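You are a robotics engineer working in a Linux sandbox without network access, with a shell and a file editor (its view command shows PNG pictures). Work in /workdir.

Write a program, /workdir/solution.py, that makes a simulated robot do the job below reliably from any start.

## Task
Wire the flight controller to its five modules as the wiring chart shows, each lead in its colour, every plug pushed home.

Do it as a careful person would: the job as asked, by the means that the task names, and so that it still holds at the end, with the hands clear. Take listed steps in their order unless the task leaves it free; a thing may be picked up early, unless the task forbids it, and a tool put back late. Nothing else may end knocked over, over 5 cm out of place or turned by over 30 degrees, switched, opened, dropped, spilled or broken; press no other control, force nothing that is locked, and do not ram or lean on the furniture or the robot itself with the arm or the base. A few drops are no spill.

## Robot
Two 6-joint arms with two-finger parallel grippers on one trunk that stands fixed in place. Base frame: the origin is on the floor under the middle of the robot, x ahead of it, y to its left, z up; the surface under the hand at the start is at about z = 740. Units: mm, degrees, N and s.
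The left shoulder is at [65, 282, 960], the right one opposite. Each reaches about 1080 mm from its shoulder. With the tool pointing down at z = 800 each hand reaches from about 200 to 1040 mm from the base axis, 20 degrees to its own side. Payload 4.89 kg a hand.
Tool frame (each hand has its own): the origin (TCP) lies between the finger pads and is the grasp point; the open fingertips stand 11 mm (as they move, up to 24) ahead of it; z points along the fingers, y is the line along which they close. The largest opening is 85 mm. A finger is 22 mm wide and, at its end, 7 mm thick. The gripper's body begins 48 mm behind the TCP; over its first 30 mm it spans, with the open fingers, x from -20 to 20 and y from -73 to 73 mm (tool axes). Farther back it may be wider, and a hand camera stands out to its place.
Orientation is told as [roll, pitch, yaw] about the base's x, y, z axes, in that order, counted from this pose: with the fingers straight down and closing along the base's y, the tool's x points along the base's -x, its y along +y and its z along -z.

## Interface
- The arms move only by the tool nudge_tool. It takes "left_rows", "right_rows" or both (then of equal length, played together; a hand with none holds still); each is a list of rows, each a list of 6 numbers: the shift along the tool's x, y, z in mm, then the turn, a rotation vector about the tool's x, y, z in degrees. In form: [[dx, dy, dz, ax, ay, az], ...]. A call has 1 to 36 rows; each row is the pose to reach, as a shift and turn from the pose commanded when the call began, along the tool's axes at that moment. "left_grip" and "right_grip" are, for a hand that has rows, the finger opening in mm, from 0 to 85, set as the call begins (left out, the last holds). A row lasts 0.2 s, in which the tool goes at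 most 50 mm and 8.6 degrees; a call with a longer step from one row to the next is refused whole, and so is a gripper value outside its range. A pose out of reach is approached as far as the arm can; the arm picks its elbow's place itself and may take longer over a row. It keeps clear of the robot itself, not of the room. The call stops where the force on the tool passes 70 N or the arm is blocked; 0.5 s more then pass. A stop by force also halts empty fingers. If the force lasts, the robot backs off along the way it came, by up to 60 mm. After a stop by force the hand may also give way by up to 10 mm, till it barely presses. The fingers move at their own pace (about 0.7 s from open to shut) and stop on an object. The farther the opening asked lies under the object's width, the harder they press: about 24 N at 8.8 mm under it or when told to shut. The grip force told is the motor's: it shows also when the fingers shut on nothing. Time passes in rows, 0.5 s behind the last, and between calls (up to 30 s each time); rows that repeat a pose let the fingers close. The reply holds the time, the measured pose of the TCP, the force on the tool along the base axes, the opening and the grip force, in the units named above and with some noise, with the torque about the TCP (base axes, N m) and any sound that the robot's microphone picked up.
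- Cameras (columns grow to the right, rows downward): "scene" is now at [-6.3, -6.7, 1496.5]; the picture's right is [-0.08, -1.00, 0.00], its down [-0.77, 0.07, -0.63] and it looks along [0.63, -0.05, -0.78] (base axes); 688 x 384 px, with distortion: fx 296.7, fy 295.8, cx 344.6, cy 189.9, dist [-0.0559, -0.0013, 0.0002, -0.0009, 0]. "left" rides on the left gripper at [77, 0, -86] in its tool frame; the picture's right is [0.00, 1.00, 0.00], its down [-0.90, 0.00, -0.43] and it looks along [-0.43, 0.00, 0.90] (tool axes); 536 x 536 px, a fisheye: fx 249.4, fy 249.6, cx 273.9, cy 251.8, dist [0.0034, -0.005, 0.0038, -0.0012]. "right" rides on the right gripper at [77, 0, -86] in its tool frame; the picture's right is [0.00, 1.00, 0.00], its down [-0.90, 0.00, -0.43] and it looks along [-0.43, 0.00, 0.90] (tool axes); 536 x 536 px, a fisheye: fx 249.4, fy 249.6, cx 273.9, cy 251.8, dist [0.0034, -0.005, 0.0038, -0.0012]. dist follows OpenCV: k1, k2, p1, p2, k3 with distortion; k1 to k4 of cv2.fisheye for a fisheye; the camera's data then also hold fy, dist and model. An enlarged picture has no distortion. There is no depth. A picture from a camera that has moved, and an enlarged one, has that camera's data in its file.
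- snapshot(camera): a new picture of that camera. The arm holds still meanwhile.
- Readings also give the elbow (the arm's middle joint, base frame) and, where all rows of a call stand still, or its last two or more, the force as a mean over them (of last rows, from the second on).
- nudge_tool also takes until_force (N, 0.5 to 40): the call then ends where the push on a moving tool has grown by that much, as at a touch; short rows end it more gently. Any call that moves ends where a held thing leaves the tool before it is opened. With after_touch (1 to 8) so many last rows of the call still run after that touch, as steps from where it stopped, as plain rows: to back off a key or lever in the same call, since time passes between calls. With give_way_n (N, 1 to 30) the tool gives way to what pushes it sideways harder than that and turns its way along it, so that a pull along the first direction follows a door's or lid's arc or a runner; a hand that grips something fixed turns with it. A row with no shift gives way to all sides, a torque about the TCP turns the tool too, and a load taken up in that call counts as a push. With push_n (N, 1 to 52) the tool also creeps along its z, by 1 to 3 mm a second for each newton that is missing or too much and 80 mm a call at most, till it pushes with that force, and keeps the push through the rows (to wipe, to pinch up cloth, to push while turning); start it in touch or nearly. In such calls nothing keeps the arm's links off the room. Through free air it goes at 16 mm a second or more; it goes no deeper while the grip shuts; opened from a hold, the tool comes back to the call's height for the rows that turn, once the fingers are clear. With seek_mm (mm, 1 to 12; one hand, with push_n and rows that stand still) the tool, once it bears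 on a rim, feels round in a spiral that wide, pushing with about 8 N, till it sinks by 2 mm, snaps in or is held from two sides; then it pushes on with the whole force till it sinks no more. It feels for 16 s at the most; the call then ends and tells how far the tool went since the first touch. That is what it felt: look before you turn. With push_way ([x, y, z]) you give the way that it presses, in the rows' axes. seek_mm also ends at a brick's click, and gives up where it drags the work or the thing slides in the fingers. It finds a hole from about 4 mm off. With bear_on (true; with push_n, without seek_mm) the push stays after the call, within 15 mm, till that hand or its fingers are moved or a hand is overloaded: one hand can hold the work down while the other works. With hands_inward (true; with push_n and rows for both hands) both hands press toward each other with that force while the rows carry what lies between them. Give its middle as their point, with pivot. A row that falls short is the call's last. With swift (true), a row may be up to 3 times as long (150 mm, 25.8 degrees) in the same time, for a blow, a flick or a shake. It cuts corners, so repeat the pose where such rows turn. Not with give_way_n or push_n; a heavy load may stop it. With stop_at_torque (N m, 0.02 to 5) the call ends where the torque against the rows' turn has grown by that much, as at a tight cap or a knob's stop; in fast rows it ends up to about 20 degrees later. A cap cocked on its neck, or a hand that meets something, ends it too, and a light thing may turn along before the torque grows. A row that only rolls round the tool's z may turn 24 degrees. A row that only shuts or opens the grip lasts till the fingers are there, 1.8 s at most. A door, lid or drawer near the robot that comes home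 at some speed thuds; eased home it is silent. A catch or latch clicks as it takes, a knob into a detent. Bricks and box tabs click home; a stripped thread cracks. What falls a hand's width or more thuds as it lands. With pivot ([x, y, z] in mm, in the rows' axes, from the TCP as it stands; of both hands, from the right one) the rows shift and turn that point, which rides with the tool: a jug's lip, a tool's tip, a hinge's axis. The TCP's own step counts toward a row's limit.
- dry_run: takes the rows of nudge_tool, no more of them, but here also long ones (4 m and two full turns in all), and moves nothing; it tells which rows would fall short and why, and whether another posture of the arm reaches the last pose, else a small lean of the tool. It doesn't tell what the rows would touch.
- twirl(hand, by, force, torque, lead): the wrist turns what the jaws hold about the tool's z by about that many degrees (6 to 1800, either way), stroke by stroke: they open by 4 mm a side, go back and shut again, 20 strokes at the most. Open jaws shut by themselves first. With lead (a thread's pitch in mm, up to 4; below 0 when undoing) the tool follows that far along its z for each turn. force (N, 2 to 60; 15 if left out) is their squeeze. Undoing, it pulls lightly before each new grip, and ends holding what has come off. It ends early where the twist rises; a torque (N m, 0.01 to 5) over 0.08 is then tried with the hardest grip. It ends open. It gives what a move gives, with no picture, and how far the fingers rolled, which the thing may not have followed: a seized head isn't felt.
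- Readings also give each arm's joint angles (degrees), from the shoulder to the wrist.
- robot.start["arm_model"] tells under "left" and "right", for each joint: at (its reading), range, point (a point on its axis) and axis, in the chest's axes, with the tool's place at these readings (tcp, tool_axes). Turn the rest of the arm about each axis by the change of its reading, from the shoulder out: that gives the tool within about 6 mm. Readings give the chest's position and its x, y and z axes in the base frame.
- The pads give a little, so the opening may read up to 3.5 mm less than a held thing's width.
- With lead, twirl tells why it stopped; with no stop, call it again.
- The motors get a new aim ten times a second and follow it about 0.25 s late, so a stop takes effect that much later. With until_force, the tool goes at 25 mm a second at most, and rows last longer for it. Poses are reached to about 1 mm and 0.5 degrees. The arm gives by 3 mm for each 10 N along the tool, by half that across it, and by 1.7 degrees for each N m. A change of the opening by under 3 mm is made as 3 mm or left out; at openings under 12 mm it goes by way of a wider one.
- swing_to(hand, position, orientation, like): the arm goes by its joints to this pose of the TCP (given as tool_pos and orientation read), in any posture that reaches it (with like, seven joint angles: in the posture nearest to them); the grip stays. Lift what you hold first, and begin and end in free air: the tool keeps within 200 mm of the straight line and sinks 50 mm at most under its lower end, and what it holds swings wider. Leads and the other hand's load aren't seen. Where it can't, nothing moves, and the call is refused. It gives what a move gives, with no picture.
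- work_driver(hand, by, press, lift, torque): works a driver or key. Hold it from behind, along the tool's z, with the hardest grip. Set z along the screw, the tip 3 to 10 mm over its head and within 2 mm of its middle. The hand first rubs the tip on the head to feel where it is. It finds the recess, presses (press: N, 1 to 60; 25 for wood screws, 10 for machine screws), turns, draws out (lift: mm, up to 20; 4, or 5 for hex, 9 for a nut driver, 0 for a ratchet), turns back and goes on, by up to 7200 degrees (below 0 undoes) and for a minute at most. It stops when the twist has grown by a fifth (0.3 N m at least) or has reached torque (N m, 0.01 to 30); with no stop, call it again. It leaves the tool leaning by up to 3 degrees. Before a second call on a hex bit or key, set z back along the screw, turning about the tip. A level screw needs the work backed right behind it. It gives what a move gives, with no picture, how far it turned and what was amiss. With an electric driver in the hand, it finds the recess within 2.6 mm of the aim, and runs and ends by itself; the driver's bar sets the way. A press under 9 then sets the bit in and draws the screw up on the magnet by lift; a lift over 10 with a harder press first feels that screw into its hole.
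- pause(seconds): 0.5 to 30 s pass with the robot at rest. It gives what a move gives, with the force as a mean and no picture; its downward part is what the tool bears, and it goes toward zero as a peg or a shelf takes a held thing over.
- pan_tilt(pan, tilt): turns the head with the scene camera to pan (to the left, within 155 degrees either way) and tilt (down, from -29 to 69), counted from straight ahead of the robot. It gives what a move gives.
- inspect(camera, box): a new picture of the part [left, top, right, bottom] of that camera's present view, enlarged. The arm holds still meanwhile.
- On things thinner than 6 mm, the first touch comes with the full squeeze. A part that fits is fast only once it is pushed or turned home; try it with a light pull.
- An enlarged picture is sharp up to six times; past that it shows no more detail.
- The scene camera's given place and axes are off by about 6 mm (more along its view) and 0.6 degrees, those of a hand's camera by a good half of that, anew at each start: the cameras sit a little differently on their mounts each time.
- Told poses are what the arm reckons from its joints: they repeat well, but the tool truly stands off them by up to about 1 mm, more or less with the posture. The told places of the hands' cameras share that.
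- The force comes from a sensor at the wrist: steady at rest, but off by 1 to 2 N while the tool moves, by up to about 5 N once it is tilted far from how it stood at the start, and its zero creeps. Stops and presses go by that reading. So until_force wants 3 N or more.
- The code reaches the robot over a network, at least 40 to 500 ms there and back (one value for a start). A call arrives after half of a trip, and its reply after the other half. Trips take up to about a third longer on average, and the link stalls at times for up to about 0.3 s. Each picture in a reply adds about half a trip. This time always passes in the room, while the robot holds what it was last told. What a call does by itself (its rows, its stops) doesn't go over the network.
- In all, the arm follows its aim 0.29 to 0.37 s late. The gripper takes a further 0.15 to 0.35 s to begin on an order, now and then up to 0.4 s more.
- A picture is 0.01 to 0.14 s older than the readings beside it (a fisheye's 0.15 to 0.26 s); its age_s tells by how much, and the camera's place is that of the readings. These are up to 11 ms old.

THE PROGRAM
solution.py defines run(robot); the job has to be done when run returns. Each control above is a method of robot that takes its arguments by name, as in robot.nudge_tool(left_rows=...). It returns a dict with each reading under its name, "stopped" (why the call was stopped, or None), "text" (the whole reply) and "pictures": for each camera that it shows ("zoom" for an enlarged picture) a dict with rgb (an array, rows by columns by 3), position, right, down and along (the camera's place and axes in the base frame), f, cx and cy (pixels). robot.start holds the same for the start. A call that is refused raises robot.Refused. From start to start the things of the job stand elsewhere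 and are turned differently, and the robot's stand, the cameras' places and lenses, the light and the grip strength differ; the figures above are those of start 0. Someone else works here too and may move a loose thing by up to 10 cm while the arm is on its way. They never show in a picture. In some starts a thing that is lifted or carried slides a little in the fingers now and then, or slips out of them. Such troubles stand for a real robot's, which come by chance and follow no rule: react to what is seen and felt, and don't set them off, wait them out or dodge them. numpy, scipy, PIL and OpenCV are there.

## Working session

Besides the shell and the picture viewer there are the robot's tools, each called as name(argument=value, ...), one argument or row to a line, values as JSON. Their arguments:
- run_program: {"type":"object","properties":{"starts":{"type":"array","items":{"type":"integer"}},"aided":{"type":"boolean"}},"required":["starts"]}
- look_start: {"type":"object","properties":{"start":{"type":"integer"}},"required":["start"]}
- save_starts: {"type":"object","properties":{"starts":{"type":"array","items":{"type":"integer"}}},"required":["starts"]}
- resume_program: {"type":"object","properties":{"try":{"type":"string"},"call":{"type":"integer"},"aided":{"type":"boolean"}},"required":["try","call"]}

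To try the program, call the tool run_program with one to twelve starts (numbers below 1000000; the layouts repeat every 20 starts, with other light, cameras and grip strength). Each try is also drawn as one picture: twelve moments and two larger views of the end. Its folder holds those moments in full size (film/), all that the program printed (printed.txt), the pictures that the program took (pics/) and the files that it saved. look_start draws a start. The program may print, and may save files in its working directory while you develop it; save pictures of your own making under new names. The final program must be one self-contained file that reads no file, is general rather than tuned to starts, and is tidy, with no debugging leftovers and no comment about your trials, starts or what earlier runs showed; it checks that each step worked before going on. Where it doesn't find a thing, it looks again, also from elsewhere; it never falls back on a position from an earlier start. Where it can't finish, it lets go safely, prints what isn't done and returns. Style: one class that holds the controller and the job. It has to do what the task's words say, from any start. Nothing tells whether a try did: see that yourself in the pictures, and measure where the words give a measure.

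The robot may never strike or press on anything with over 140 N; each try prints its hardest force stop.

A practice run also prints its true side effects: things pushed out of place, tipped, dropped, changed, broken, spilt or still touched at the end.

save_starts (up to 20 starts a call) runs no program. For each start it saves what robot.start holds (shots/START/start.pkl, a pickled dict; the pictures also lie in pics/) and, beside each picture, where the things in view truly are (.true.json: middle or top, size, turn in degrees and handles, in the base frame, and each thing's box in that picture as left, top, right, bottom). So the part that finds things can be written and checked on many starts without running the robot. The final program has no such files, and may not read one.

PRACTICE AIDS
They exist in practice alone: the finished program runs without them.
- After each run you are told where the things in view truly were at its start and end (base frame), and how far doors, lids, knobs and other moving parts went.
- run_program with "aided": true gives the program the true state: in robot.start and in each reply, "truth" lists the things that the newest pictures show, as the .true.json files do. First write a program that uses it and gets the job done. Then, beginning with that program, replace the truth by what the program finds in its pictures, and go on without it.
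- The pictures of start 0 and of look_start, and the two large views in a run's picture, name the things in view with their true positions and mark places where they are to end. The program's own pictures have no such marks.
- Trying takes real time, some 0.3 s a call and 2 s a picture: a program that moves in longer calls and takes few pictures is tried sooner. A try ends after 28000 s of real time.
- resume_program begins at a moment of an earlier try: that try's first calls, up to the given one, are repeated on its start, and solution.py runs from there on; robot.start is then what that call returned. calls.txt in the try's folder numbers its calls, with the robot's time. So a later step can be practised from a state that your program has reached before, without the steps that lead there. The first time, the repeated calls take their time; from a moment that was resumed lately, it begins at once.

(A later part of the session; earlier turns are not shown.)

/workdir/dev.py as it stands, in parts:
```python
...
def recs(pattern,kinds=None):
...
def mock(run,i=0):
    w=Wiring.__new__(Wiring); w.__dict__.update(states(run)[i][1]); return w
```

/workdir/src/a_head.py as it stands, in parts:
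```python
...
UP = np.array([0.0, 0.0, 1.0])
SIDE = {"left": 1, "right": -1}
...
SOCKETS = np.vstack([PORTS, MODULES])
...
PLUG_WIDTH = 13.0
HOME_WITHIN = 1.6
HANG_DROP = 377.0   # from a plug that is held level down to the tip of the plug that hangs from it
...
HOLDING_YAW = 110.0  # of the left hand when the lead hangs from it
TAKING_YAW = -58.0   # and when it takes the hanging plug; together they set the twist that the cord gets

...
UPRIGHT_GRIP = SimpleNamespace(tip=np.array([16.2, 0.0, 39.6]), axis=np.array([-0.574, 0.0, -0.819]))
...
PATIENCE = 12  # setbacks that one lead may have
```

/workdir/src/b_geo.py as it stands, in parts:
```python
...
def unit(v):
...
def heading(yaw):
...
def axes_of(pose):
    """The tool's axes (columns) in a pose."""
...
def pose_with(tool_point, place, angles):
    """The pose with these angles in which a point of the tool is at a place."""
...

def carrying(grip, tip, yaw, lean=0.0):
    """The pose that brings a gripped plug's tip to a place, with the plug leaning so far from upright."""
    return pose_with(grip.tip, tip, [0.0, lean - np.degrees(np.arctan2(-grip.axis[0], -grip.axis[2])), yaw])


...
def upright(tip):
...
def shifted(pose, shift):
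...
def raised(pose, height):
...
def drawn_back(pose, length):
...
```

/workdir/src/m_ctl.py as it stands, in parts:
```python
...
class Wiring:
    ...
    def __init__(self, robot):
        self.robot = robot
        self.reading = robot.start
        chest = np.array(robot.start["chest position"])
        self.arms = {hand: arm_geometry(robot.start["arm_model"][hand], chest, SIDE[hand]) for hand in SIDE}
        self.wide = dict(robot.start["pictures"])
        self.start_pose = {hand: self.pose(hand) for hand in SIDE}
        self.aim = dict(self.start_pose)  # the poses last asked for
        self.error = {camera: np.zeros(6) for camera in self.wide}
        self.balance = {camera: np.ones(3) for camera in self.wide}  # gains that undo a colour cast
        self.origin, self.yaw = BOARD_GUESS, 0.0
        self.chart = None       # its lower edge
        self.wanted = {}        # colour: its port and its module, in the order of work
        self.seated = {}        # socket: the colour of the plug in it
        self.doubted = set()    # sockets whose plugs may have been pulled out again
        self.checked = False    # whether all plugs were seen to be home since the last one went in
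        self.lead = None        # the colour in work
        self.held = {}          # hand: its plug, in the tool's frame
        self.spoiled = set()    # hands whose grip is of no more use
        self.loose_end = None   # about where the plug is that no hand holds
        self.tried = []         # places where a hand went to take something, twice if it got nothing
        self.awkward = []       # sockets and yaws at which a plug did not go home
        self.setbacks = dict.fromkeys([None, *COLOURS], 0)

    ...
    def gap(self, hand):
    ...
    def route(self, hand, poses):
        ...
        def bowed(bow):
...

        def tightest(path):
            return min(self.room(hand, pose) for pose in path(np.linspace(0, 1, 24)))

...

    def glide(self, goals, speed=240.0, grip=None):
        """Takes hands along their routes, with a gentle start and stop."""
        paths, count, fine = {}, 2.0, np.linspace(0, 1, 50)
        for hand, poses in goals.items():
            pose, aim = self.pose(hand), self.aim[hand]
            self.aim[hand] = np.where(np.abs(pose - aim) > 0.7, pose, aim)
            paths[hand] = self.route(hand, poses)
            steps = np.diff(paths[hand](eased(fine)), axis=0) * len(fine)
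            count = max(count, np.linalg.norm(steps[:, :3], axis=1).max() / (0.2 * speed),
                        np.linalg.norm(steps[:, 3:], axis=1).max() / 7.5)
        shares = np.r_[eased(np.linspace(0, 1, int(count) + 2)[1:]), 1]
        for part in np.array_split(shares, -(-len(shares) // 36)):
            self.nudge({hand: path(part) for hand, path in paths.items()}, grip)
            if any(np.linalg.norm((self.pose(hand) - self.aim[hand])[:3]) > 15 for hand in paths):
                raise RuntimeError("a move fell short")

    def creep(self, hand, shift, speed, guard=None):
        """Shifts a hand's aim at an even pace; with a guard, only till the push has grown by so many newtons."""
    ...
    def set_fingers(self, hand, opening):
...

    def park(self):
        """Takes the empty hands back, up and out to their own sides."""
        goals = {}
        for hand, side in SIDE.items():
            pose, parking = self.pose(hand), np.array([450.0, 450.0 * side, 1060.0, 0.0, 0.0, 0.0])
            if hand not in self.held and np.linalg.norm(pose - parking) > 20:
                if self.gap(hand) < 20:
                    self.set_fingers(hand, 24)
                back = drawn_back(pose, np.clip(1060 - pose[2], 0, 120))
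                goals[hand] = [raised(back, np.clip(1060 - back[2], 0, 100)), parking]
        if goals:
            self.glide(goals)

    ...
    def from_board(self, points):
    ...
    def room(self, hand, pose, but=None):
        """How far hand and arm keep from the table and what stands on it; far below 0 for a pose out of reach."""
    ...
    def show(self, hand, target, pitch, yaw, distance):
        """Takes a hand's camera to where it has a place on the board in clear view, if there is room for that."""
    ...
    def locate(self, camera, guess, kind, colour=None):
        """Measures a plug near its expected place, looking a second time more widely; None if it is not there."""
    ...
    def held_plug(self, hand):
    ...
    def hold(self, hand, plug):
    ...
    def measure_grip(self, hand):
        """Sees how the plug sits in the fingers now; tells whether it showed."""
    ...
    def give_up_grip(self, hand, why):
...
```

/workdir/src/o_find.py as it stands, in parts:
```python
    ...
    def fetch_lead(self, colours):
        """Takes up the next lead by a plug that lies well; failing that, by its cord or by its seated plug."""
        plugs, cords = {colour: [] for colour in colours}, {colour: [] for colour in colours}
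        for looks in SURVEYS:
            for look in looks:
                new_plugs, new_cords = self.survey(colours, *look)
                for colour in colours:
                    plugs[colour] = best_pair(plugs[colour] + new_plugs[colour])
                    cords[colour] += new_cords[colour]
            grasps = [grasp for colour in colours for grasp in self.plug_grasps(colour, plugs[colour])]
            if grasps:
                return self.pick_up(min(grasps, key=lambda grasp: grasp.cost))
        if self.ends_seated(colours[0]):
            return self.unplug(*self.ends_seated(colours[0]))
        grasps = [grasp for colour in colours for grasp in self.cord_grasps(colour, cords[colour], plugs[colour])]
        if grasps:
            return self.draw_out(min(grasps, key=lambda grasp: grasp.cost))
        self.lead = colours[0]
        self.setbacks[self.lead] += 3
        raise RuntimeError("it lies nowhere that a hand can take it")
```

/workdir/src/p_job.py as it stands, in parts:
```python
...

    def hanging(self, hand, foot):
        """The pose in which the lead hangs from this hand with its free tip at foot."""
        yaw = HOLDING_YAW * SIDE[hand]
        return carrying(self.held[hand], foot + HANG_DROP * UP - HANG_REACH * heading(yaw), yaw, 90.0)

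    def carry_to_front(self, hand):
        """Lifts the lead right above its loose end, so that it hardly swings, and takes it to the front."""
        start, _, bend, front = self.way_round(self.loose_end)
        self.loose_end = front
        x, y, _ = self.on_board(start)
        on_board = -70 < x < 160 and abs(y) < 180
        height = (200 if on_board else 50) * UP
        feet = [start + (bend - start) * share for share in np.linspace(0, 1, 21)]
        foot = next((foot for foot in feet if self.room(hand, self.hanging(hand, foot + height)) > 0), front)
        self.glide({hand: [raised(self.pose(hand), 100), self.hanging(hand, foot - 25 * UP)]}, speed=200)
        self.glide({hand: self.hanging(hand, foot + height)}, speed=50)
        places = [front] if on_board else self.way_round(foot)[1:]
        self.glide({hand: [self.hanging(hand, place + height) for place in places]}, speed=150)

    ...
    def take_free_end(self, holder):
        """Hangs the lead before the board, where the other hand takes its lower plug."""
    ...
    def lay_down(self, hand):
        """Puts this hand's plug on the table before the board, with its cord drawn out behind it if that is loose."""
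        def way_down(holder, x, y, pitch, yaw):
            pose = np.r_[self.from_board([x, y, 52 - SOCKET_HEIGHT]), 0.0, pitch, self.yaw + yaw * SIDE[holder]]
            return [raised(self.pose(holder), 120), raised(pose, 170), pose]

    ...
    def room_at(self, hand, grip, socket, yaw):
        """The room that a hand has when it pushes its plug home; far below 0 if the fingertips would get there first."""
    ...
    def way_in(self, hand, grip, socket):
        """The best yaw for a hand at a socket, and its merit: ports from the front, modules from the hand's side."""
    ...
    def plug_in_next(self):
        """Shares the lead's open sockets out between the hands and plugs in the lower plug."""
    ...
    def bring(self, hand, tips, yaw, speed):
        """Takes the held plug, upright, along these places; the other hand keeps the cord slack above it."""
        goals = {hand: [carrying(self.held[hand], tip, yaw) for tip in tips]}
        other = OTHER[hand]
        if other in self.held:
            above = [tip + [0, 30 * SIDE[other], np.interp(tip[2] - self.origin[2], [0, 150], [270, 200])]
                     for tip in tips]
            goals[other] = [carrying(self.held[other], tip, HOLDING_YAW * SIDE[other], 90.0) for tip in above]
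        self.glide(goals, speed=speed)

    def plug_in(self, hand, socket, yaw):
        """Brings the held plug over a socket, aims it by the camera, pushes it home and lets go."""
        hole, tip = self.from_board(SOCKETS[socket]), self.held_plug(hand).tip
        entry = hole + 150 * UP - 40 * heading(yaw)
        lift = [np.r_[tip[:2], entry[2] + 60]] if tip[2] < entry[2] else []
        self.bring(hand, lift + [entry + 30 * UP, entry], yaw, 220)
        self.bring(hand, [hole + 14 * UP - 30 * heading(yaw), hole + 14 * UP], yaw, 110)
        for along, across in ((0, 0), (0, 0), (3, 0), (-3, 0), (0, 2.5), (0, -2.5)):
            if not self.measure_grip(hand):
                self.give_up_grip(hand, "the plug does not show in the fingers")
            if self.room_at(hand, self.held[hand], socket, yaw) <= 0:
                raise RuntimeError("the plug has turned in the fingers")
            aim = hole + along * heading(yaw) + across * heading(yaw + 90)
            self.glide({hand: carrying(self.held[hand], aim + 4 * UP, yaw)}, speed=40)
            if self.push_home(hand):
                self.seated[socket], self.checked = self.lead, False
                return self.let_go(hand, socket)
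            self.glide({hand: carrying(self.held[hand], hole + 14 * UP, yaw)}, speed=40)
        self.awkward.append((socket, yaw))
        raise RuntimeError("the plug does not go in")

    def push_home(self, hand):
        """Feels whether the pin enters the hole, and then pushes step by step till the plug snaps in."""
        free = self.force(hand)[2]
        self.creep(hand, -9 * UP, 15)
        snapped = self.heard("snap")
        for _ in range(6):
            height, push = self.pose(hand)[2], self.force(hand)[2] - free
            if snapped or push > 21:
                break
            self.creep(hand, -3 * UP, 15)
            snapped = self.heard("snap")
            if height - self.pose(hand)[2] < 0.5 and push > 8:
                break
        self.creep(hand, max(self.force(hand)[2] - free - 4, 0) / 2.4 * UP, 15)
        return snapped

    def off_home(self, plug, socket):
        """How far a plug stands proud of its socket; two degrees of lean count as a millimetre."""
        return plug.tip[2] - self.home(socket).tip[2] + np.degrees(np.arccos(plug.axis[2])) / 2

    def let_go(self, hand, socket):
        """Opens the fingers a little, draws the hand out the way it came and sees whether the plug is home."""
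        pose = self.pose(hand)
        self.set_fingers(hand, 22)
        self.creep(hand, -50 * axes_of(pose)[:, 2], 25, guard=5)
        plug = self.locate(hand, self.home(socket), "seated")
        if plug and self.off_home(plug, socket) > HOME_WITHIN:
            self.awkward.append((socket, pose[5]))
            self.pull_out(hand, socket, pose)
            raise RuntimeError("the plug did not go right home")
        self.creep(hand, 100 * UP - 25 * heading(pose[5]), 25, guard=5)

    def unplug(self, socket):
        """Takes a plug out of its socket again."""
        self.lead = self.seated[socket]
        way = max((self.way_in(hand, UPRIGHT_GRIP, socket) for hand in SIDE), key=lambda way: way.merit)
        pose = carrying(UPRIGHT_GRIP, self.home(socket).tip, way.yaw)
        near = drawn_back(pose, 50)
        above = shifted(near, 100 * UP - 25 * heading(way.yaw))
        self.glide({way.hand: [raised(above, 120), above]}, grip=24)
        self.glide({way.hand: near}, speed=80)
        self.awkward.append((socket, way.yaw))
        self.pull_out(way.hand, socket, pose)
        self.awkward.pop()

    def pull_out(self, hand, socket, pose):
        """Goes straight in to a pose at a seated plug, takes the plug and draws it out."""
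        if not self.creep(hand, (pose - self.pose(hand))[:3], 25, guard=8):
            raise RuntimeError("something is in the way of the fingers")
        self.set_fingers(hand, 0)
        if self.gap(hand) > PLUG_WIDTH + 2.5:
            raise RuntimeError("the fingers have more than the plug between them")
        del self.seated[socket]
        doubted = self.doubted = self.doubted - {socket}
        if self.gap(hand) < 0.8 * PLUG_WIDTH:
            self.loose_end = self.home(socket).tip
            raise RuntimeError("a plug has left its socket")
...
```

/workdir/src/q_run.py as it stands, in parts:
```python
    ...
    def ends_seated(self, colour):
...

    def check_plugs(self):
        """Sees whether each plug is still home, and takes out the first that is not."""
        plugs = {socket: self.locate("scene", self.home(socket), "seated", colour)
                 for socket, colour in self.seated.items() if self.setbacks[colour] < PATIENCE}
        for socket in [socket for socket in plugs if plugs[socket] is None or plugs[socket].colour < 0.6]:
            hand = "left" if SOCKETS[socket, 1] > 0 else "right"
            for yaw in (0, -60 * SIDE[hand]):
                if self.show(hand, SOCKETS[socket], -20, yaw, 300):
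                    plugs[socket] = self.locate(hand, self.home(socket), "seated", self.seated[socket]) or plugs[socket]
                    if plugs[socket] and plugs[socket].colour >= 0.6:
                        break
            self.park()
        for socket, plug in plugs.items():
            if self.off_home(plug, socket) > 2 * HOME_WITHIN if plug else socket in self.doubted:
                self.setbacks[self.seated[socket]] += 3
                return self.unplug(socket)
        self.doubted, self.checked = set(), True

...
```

View /workdir/v/a.png

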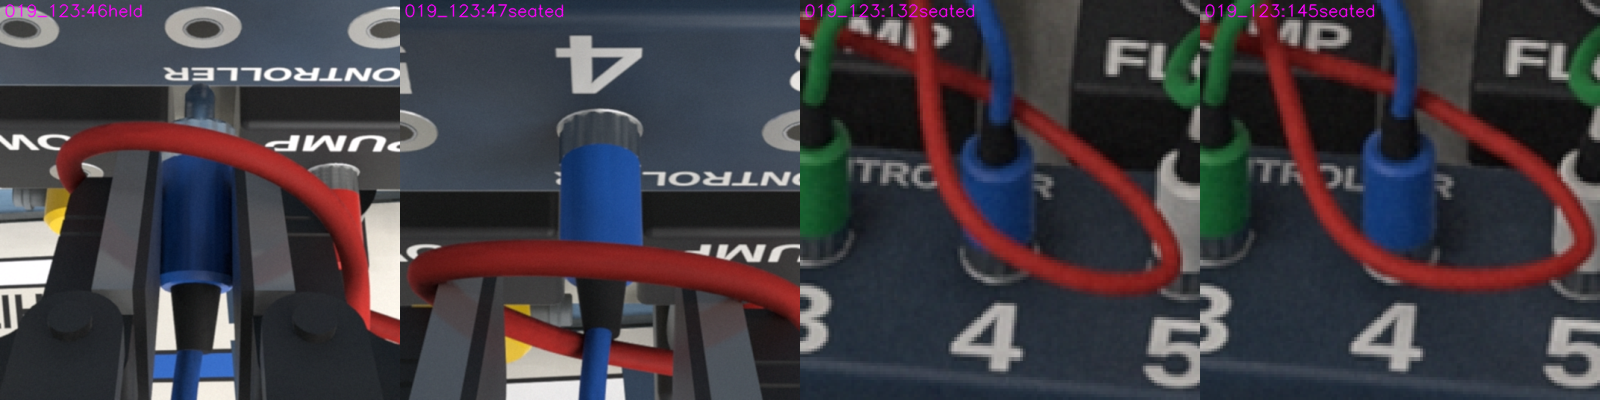

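```bash
cd /workdir && grep -n -E "look seated .* green|!!!|FAULT|pop" runs/019_start124/log.txt | tail -32 | cut -c1-150; python3 sock.py 019_start124:9 0.55 7
```

```text
22:FAULT lay1
96:FAULT cord
216:FAULT slipholder
219:!!! RuntimeError('a plug slipped out of the fingers')
323:FAULT layfixed
324:!!! RuntimeError('injected')
358:FAULT slide
387:!!! RuntimeError('a plug sits too askew in the fingers')
430:   look seated left green ('col 1.00 out 0.23', 'off', array([ 0.1, -0.5, -1. ]), 'turn 0.3')
447:   look seated right green ('col 1.00 out 0.28', 'off', array([0.2, 0.2, 3. ]), 'turn 1.1')
450:1099.3 pull_out<let_go r 11 [ 669.3 -203.7  841.4] [  0.1 -35.3  59.9] F [-0.4 -1.3 -0.9] gap 12.8 ['heard: pop']
452:!!! RuntimeError('the plug did not go right home')
476:   look seated right green ('col 1.00 out 0.24', 'off', array([ 0.6,  0.8, -0. ]), 'turn 3.4')
479:1150.2 pull_out<let_go r 11 [ 665.7 -198.6  838.1] [  0.  -34.8  30. ] F [-1.3 -0.2  0.9] gap 13.2 ['heard: pop']
481:!!! RuntimeError('the plug did not go right home')
495:   look seated right green ('col 1.00 out 0.26', 'off', array([-0.1,  0.5,  1.7]), 'turn 4.4')
498:1185.1 pull_out<let_go r 11 [ 666.4 -194.4  837.6] [  0.  -31.7   0. ] F [-1.2 -0.5  1.8] gap 13.2 ['heard: pop']
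500:!!! RuntimeError('the plug did not go right home')
513:!!! RuntimeError('the fingers came down on something')
539:   look seated right green ('col 1.00 out 0.25', 'off', array([0.4, 0.8, 1.4]), 'turn 2.4')
542:1286.2 pull_out<let_go r 11 [ 664.9 -210.2  836.5] [ -0.6 -41.3  60.2] F [-0.4 -2.4 -0.8] gap 13.2 ['heard: pop']
544:!!! RuntimeError('the plug did not go right home')
558:   look seated right green ('col 1.00 out 0.26', 'off', array([0.6, 0.1, 2.6]), 'turn 1.1')
561:1322.0 pull_out<let_go r 11 [ 674.2 -210.4  837.4] [ -0.3 -37.5  89.9] F [-0.3 -2.4 -3.3] gap 13.2 ['heard: pop']
563:!!! RuntimeError('the plug did not go right home')
613:!!! RuntimeError('the plug does not go in')
644:   look seated right green ('col 1.00 out 0.22', 'off', array([0.4, 1.2, 0.9]), 'turn 2.9')
647:1490.6 pull_out<let_go r 11 [ 673.8 -212.9  837.3] [  0.5 -36.5  89.2] F [-1.4 -2.6 -1.5] gap 12.8 ['heard: pop']
649:!!! RuntimeError('the plug did not go right home')
689:   look seated right green ('col 1.00 out 0.26', 'off', array([ 0.2,  0.4, -0.6]), 'turn 1.0')
701:   look seated scene green ('col 1.00 out 0.25', 'off', array([ 0.2,  0.1, -0.2]), 'turn 0.8')
702:   look seated scene green ('col 0.83 out 0.23', 'off', array([ 0.4, -0.1, -1. ]), 'turn 1.2')
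```

View /workdir/v/a.png

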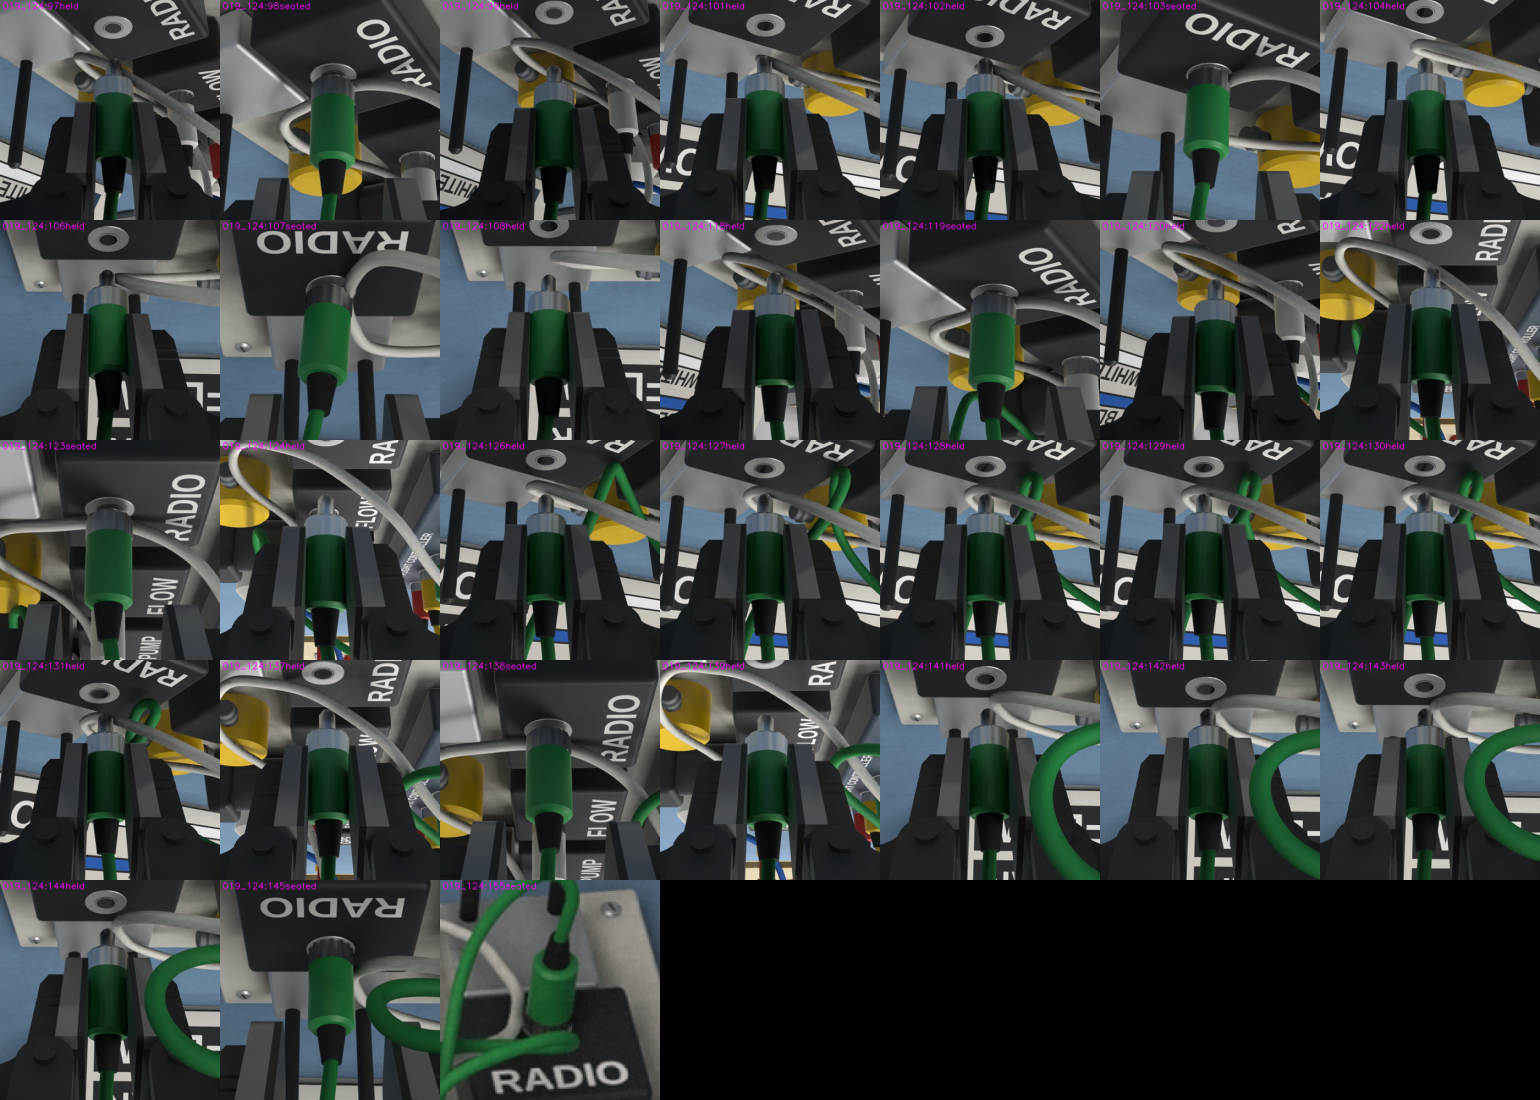

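```bash
cd /workdir && cat > t35.py <<'E'
exec(open('dev.py').read())
R=[r for r in recs('01[6789]_*',['seated']) if r['fit']]
def kind(r): return 'scene' if r['camera']=='scene' else 'near' if np.linalg.norm(r['pose'][:3]-r['guess'].tip)<120 else 'far'
for k in ('near','far','scene'):
    for lo,hi in ((0.3,0.6),(0.6,1.1)):
        S=[r for r in R if kind(r)==k and lo<=r['fit'].colour<hi]
        if not S: continue
        z=np.array([r['fit'].tip[2]-r['guess'].tip[2] for r in S]); t=np.array([np.degrees(np.arccos(r['fit'].axis[2])) for r in S])
        print(k,lo,len(S),'z',np.percentile(z,[0,5,50,95,99,100]),'tilt',np.percentile(t,[50,95,99,100]))
        print('    ',[(r['id'][2:],r['colour'][0],'%.1f/%.1f'%(a,b),'%.2f'%r['fit'].outline) for r,a,b in zip(S,z,t) if a>0.7 or a+b/2>1.5])
E
python3 t35.py
```

```text
near 0.3 52 z [-1.26 -0.91 -0.52 -0.11 -0.04 -0.03] tilt [0.48 1.35 2.04 2.11]
     []
near 0.6 376 z [-1.54 -0.98 -0.41  0.16  1.48  2.98] tilt [0.66 1.34 2.87 4.4 ]
     [('7_86:25', 'b', '0.9/3.0', '0.22'), ('9_123:67', 'y', '2.6/2.9', '0.25'), ('9_124:98', 'g', '3.0/1.1', '0.28'), ('9_124:103', 'g', '-0.0/3.4', '0.24'), ('9_124:107', 'g', '1.7/4.4', '0.26'), ('9_124:119', 'g', '1.4/2.4', '0.25'), ('9_124:123', 'g', '2.6/1.1', '0.26'), ('9_124:138', 'g', '0.9/2.9', '0.22')]
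far 0.3 24 z [-2.07 -1.51 -0.22  0.68  1.24  1.4 ] tilt [0.99 2.47 2.78 2.87]
     [('7_93:80', 'r', '0.7/1.9', '0.15'), ('9_125:128', 'w', '1.4/1.5', '0.17')]
far 0.6 41 z [-1.63 -1.45 -0.35  0.95  3.1   4.46] tilt [1.08 2.65 2.93 2.97]
     [('7_95:82', 'b', '0.9/1.0', '0.18'), ('8_109:110', 'b', '0.9/1.0', '0.21'), ('8_110:124', 'r', '0.8/1.4', '0.26'), ('8_113:81', 'r', '0.9/1.1', '0.14'), ('8_113:82', 'b', '1.1/0.5', '0.25'), ('9_123:139', 'r', '4.5/0.7', '0.18')]
scene 0.3 58 z [-6.27 -0.99 -0.06  0.4   1.85  3.57] tilt [1.28 2.49 3.2  3.67]
     [('6_60:71', 'r', '0.4/3.7', '0.19'), ('9_123:130', 'r', '3.6/0.9', '0.15')]
scene 0.6 359 z [-1.03 -0.65 -0.18  0.31  0.73  1.87] tilt [1.21 2.15 2.74 3.93]
     [('6_63:83', 'b', '0.6/2.3', '0.16'), ('7_86:79', 'b', '1.7/3.9', '0.19'), ('8_109:101', 'b', '0.8/0.9', '0.26'), ('9_123:129', 'r', '1.5/1.0', '0.21'), ('9_123:143', 'r', '1.9/1.2', '0.15')]
```

```bash
cd /workdir && python3 - <<'E'
def sub(path, old, new):
    s = open(path).read()
    assert s.count(old) == 1, (path, old[:60], s.count(old))
    open(path, 'w').write(s.replace(old, new))
def between(path, first, last, new):
    s = open(path).read()
    a = s.index(first); b = s.index(last, a) if last else len(s)
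    open(path, 'w').write(s[:a] + new + s[b:])

between('src/a_head.py', 'HOME_WITHIN', 'TAKING_YAW', '''PLUG_LENGTH = 46.0
CORD_LENGTH = 350.0
CORD_BEND = 66.0     # about the length in which a hanging cord turns from its plug's way to straight down
HOLDING_PITCH = 55.0
HOLDING_YAW = 110.0  # of the left hand when the lead hangs from it
''')
between('src/m_ctl.py', '        def tightest(path):', '    def glide', '''        def lack(path):
            return sum(max(enough - self.room(hand, pose), 0) for pose in path(np.linspace(0, 1, 24)[1:]))

        enough = np.clip(min(self.room(hand, points[0]), self.room(hand, points[-1])), -20, 0) - 3
        paths = [bowed(np.r_[near * inward + high * UP, 0, tilt, 0]) for tilt in (0, -pitch / 2, -pitch)
                 for near, high in ((0, 0), (0, 60), (80, 0), (80, 80), (160, 30), (240, 30), (-80, 0), (0, -60))]
        return next((path for path in paths if not lack(path)), None) or min(paths, key=lack)

''')
between('src/m_ctl.py', '        self.doubted = set() ', '        self.lead = None', '''        self.unchecked = set()  # sockets whose plugs were not seen to be home since a hand worked near them
        self.doubted = set()    # sockets whose plugs may well have been pulled out again
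''')
sub('src/m_ctl.py', '''    def park(self):''', '''    def way_up(self, hand):
        """A pose above the hand by which it leaves the table, if it is still near it."""
        return raised(self.pose(hand), np.clip(self.table + 300 - self.pose(hand)[2], 0, 100))

    def park(self):''')
between('src/p_job.py', '    def hanging(self', '    def carry_to_front', '''    def holding(self, hand, tip):
        """The pose in which this hand holds its plug aloft, about level and with its tip at a place."""
        return pose_with(self.held[hand].tip, tip, [0.0, HOLDING_PITCH, HOLDING_YAW * SIDE[hand]])

    def hanging(self, hand, foot):
        """The pose in which the lead hangs from this hand with its free tip at foot."""
        pose = self.holding(hand, foot)
        axis = axes_of(pose) @ self.held[hand].axis
        cord = CORD_BEND * unit(axis - UP) - (CORD_LENGTH - CORD_BEND) * UP
        return shifted(pose, PLUG_LENGTH * (UP - axis) - cord)

''')
sub('src/p_job.py', '[raised(self.pose(hand), 100), self.hanging', '[self.way_up(hand), self.hanging')
sub('src/p_job.py', '[raised(self.pose(holder), 120), raised(pose, 170), pose]', '[self.way_up(holder), raised(pose, 170), pose]')
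sub('src/p_job.py', '''[carrying(self.held[other], tip, HOLDING_YAW * SIDE[other], 90.0) for tip in above]''', '[self.holding(other, tip) for tip in above]')
sub('src/b_geo.py', '''def carrying(grip, tip, yaw, lean=0.0):
    """The pose that brings a gripped plug's tip to a place, with the plug leaning so far from upright."""
    return pose_with(grip.tip, tip, [0.0, lean - np.degrees(np.arctan2(-grip.axis[0], -grip.axis[2])), yaw])''',
'''def carrying(grip, tip, yaw):
    """The pose in which a gripped plug stands upright with its tip at a place."""
    return pose_with(grip.tip, tip, [0.0, -np.degrees(np.arctan2(-grip.axis[0], -grip.axis[2])), yaw])''')
between('src/p_job.py', '    def plug_in(self', '    def push_home', '''    def come_to(self, hand, socket, yaw):
        """Brings the held plug over a socket; where it did not go home before, it sweeps in low to shift a cord."""
        hole, tip, ahead = self.from_board(SOCKETS[socket]), self.held_plug(hand).tip, heading(yaw)
        entry, before = hole + 150 * UP - 40 * ahead, hole + 14 * UP - 30 * ahead
        lift = [np.r_[tip[:2], entry[2] + 60]] if tip[2] < entry[2] else []
        self.bring(hand, lift + [entry + 30 * UP, entry], yaw, 220)
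        if socket not in dict(self.awkward) or self.room(hand, carrying(self.held[hand], before - 11 * UP, yaw)) < 0:
            return self.bring(hand, [before, hole + 14 * UP], yaw, 110)
        self.bring(hand, [before], yaw, 110)
        self.measure_grip(hand)
        for tip in (before - 11 * UP, hole + 3 * UP + 7 * ahead):
            if not self.creep(hand, tip - self.held_plug(hand).tip, 20, guard=8):
                raise RuntimeError("something is in the way of the plug")

    def plug_in(self, hand, socket, yaw):
        """Aims the held plug at a socket by the camera, pushes it home and lets go."""
        hole = self.from_board(SOCKETS[socket])
        self.come_to(hand, socket, yaw)
        for along, across in ((0, 0), (0, 0), (3, 0), (-3, 0), (0, 2.5), (0, -2.5)):
            if not self.measure_grip(hand):
                self.give_up_grip(hand, "the plug does not show in the fingers")
            if self.room_at(hand, self.held[hand], socket, yaw) <= 0:
                raise RuntimeError("the plug has turned in the fingers")
            aim = hole + along * heading(yaw) + across * heading(yaw + 90)
            self.glide({hand: carrying(self.held[hand], aim + 4 * UP, yaw)}, speed=40)
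            if self.push_home(hand):
                return self.let_go(hand, socket)
            self.glide({hand: carrying(self.held[hand], hole + 14 * UP, yaw)}, speed=40)
        self.awkward.append((socket, yaw))
        raise RuntimeError("the plug does not go in")

''')
between('src/p_job.py', '    def off_home', None, '''    def off_home(self, plug, socket):
        """How far a plug stands proud of its socket; three degrees of lean count as a millimetre."""
        return plug.tip[2] - self.home(socket).tip[2] + np.degrees(np.arccos(plug.axis[2])) / 3

    def let_go(self, hand, socket):
        """Opens the fingers a little, draws the hand out the way it came and sees whether the plug is home."""
        pose = self.pose(hand)
        back = -axes_of(pose)[:, 2]
        self.seated[socket] = self.lead
        self.unchecked = set(self.seated)
        self.set_fingers(hand, 22)
        self.creep(hand, 50 * back, 25, guard=5)
        plug = self.locate(hand, self.home(socket), "seated")
        if plug and self.off_home(plug, socket) > 1.1:
            self.awkward.append((socket, pose[5]))
            self.take_seated(hand, socket, pose)
            self.pull_out(hand)
            raise RuntimeError("the plug did not go right home")
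        if not self.creep(hand, 100 * UP - 25 * heading(pose[5]), 25, guard=5):  # a cord has caught on the fingers
            self.doubted = set(self.seated)
            self.set_fingers(hand, 12)
            self.creep(hand, 60 * back, 15, guard=5)

    def reach_for(self, socket, proud=0.0):
        """Takes hold of the plug in a socket with the hand that gets at it best, and gives that hand."""
        self.lead = self.seated[socket]
        way = max((self.way_in(hand, UPRIGHT_GRIP, socket) for hand in SIDE), key=lambda way: way.merit)
        pose = carrying(UPRIGHT_GRIP, self.home(socket).tip + proud * UP, way.yaw)
        near = drawn_back(pose, 50)
        above = shifted(near, 100 * UP - 25 * heading(way.yaw))
        self.glide({way.hand: [raised(above, 120), above]}, grip=22)
        self.glide({way.hand: near}, speed=80)
        self.awkward.append((socket, way.yaw))
        self.take_seated(way.hand, socket, pose)
        self.awkward.pop()
        return way.hand

    def take_seated(self, hand, socket, pose):
        """Goes straight in to a pose at a seated plug and shuts the fingers on it."""
        if not self.creep(hand, (pose - self.pose(hand))[:3], 25, guard=8):
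            raise RuntimeError("something is in the way of the fingers")
        self.set_fingers(hand, 0)
        if self.gap(hand) > PLUG_WIDTH + 2.5:
            raise RuntimeError("the fingers have more than the plug between them")
        del self.seated[socket]
        if self.gap(hand) < 0.8 * PLUG_WIDTH:
            raise RuntimeError("a plug has left its socket")
        self.hold(hand, self.home(socket))

    def pull_out(self, hand):
        """Draws the held plug out of its socket."""
        doubted = self.doubted
        self.creep(hand, 30 * UP, 15)
        self.doubted = doubted
        self.measure_grip(hand)
''')
sub('src/o_find.py', 'return self.unplug(*self.ends_seated(colours[0]))', 'return self.pull_out(self.reach_for(*self.ends_seated(colours[0])))')
between('src/q_run.py', '    def check_plugs', '    def run', '''    def check_plug(self, socket):
        """Sees whether a plug is still home, from up to three sides, and presses it home again if it is not."""
        home, colour = self.home(socket), self.seated[socket]
        hand = "left" if SOCKETS[socket, 1] > 0 else "right"
        plug = self.locate("scene", home, "seated", colour)
        for yaw in (0, -60 * SIDE[hand]):
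            if not (plug and plug.colour > 0.6) and self.show(hand, SOCKETS[socket], -20, yaw, 300):
                plug = max(plug, self.locate(hand, home, "seated", colour), key=lambda seen: seen.colour if seen else 0)
        unclear = not (plug and plug.colour > 0.6)
        if (plug and self.off_home(plug, socket) > 1.5) or (unclear and socket in self.doubted):
            self.setbacks[colour] += 2
            self.park()
            hand = self.reach_for(socket, np.clip((plug or home).tip[2] - home.tip[2], 0, 6))
            self.push_home(hand)
            self.let_go(hand, socket)
        self.unchecked.discard(socket)
        self.doubted.discard(socket)

    def step(self):
        """Does the next thing that the state of the job calls for; False when there is none."""
        self.park()
        to_do = [colour for colour in self.wanted
                 if len(self.ends_seated(colour)) < 2 and self.setbacks[colour] < PATIENCE]
        begun = [colour for colour in to_do if self.ends_seated(colour)]
        to_check = [socket for socket, colour in self.seated.items() if self.setbacks[colour] < PATIENCE
                    and (socket in self.doubted or (socket in self.unchecked and not to_do))]
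        if self.held and (self.spoiled or self.lead not in to_do):
            self.lay_down(next(iter(self.spoiled or self.held)))
        elif len(self.held) == 1 and not self.ends_seated(self.lead):
            self.take_free_end(*self.held)
        elif self.held:
            self.plug_in_next()
        elif begun:
            self.fetch_lead(begun[:1])
        elif to_check:
            self.check_plug(to_check[0])
        elif to_do:
            self.fetch_lead([self.lead] if self.lead in to_do and self.setbacks[self.lead] < 4 else to_do)
        else:
            return False
        return True

''')
E
grep -n "HANG_\|HOME_WITHIN\|checked" src/[a-w]*.py; cat > t36.py <<'E'
exec(open('dev.py').read())
R=[r for r in recs('01[6789]_*',['seated']) if r['fit'] and r['camera']!='scene' and np.linalg.norm(r['pose'][:3]-r['guess'].tip)<120]
print(sorted([round(r['fit'].tip[2]-r['guess'].tip[2]+np.degrees(np.arccos(r['fit'].axis[2]))/3,2) for r in R])[-16:])
w=mock('019_start120',1); print(w.held); h=list(w.held)[0]
p=w.hanging(h,np.zeros(3)); print(p[:3]+axes_of(p)@w.held[h].tip, 93*heading(110*SIDE[h]))
E
python3 t36.py
```

```text
src/m_ctl.py:22:        self.unchecked = set()  # sockets whose plugs were not seen to be home since a hand worked near them
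src/p_job.py:246:        self.unchecked = set(self.seated)
src/q_run.py:22:        self.unchecked.discard(socket)
src/q_run.py:32:                    and (socket in self.doubted or (socket in self.unchecked and not to_do))]
[np.float64(0.62), np.float64(0.62), np.float64(0.62), np.float64(0.64), np.float64(0.65), np.float64(0.77), np.float64(0.81), np.float64(0.83), np.float64(1.09), np.float64(1.87), np.float64(1.88), np.float64(2.22), np.float64(2.99), np.float64(3.13), np.float64(3.35), np.float64(3.58)]
{'right': namespace(tip=array([10.29, -0.42, 43.38]), axis=array([-0.58,  0.01, -0.81]))}
[ 30.88  87.16 377.26] [-31.81 -87.39   0.  ]
```

```bash
cd /workdir && ls && cat build.sh && wc -l src/*.py
```

```text
base.py
build.sh
dev.py
e1.py
exp.py
exp008.py
fits.py
forces.py
helpers.py
hov.py
kin.py
log.txt
mkstate.py
pics
runs
sheet.py
shots
sock.py
solution.py
src
start0
t1.py
t10.py
t11.py
t12.py
t13.py
t14.py
t15.py
t16.py
t17.py
t18.py
t19.py
t2.py
t20.py
t21.py
t22.py
t23.py
t24.py
t25.py
t26.py
t27.py
t28.py
t29.py
t3.py
t30.py
t31.py
t32.py
t33.py
t34.py
t35.py
t36.py
t4.py
t5.py
t6.py
t7.py
t8.py
t9.py
tr.py
tri.py
v
#!/bin/sh
# build.sh [extra parts...]
cd /workdir; cat src/[a-w]_*.py "$@" > solution.py; python3 -c "import solution"
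   76 src/a_head.py
  139 src/b_geo.py
   74 src/c_board.py
   65 src/c_chart.py
   57 src/d_arm.py
  187 src/e_plug.py
  250 src/m_ctl.py
   68 src/n_setup.py
  103 src/o_find.py
  291 src/p_job.py
   73 src/q_run.py
    4 src/w_main.py
   24 src/x_dev.py
   39 src/y_dev.py
   54 src/y_truth.py
   42 src/z_exp.py
    4 src/z_lay.py
 1550 total
```

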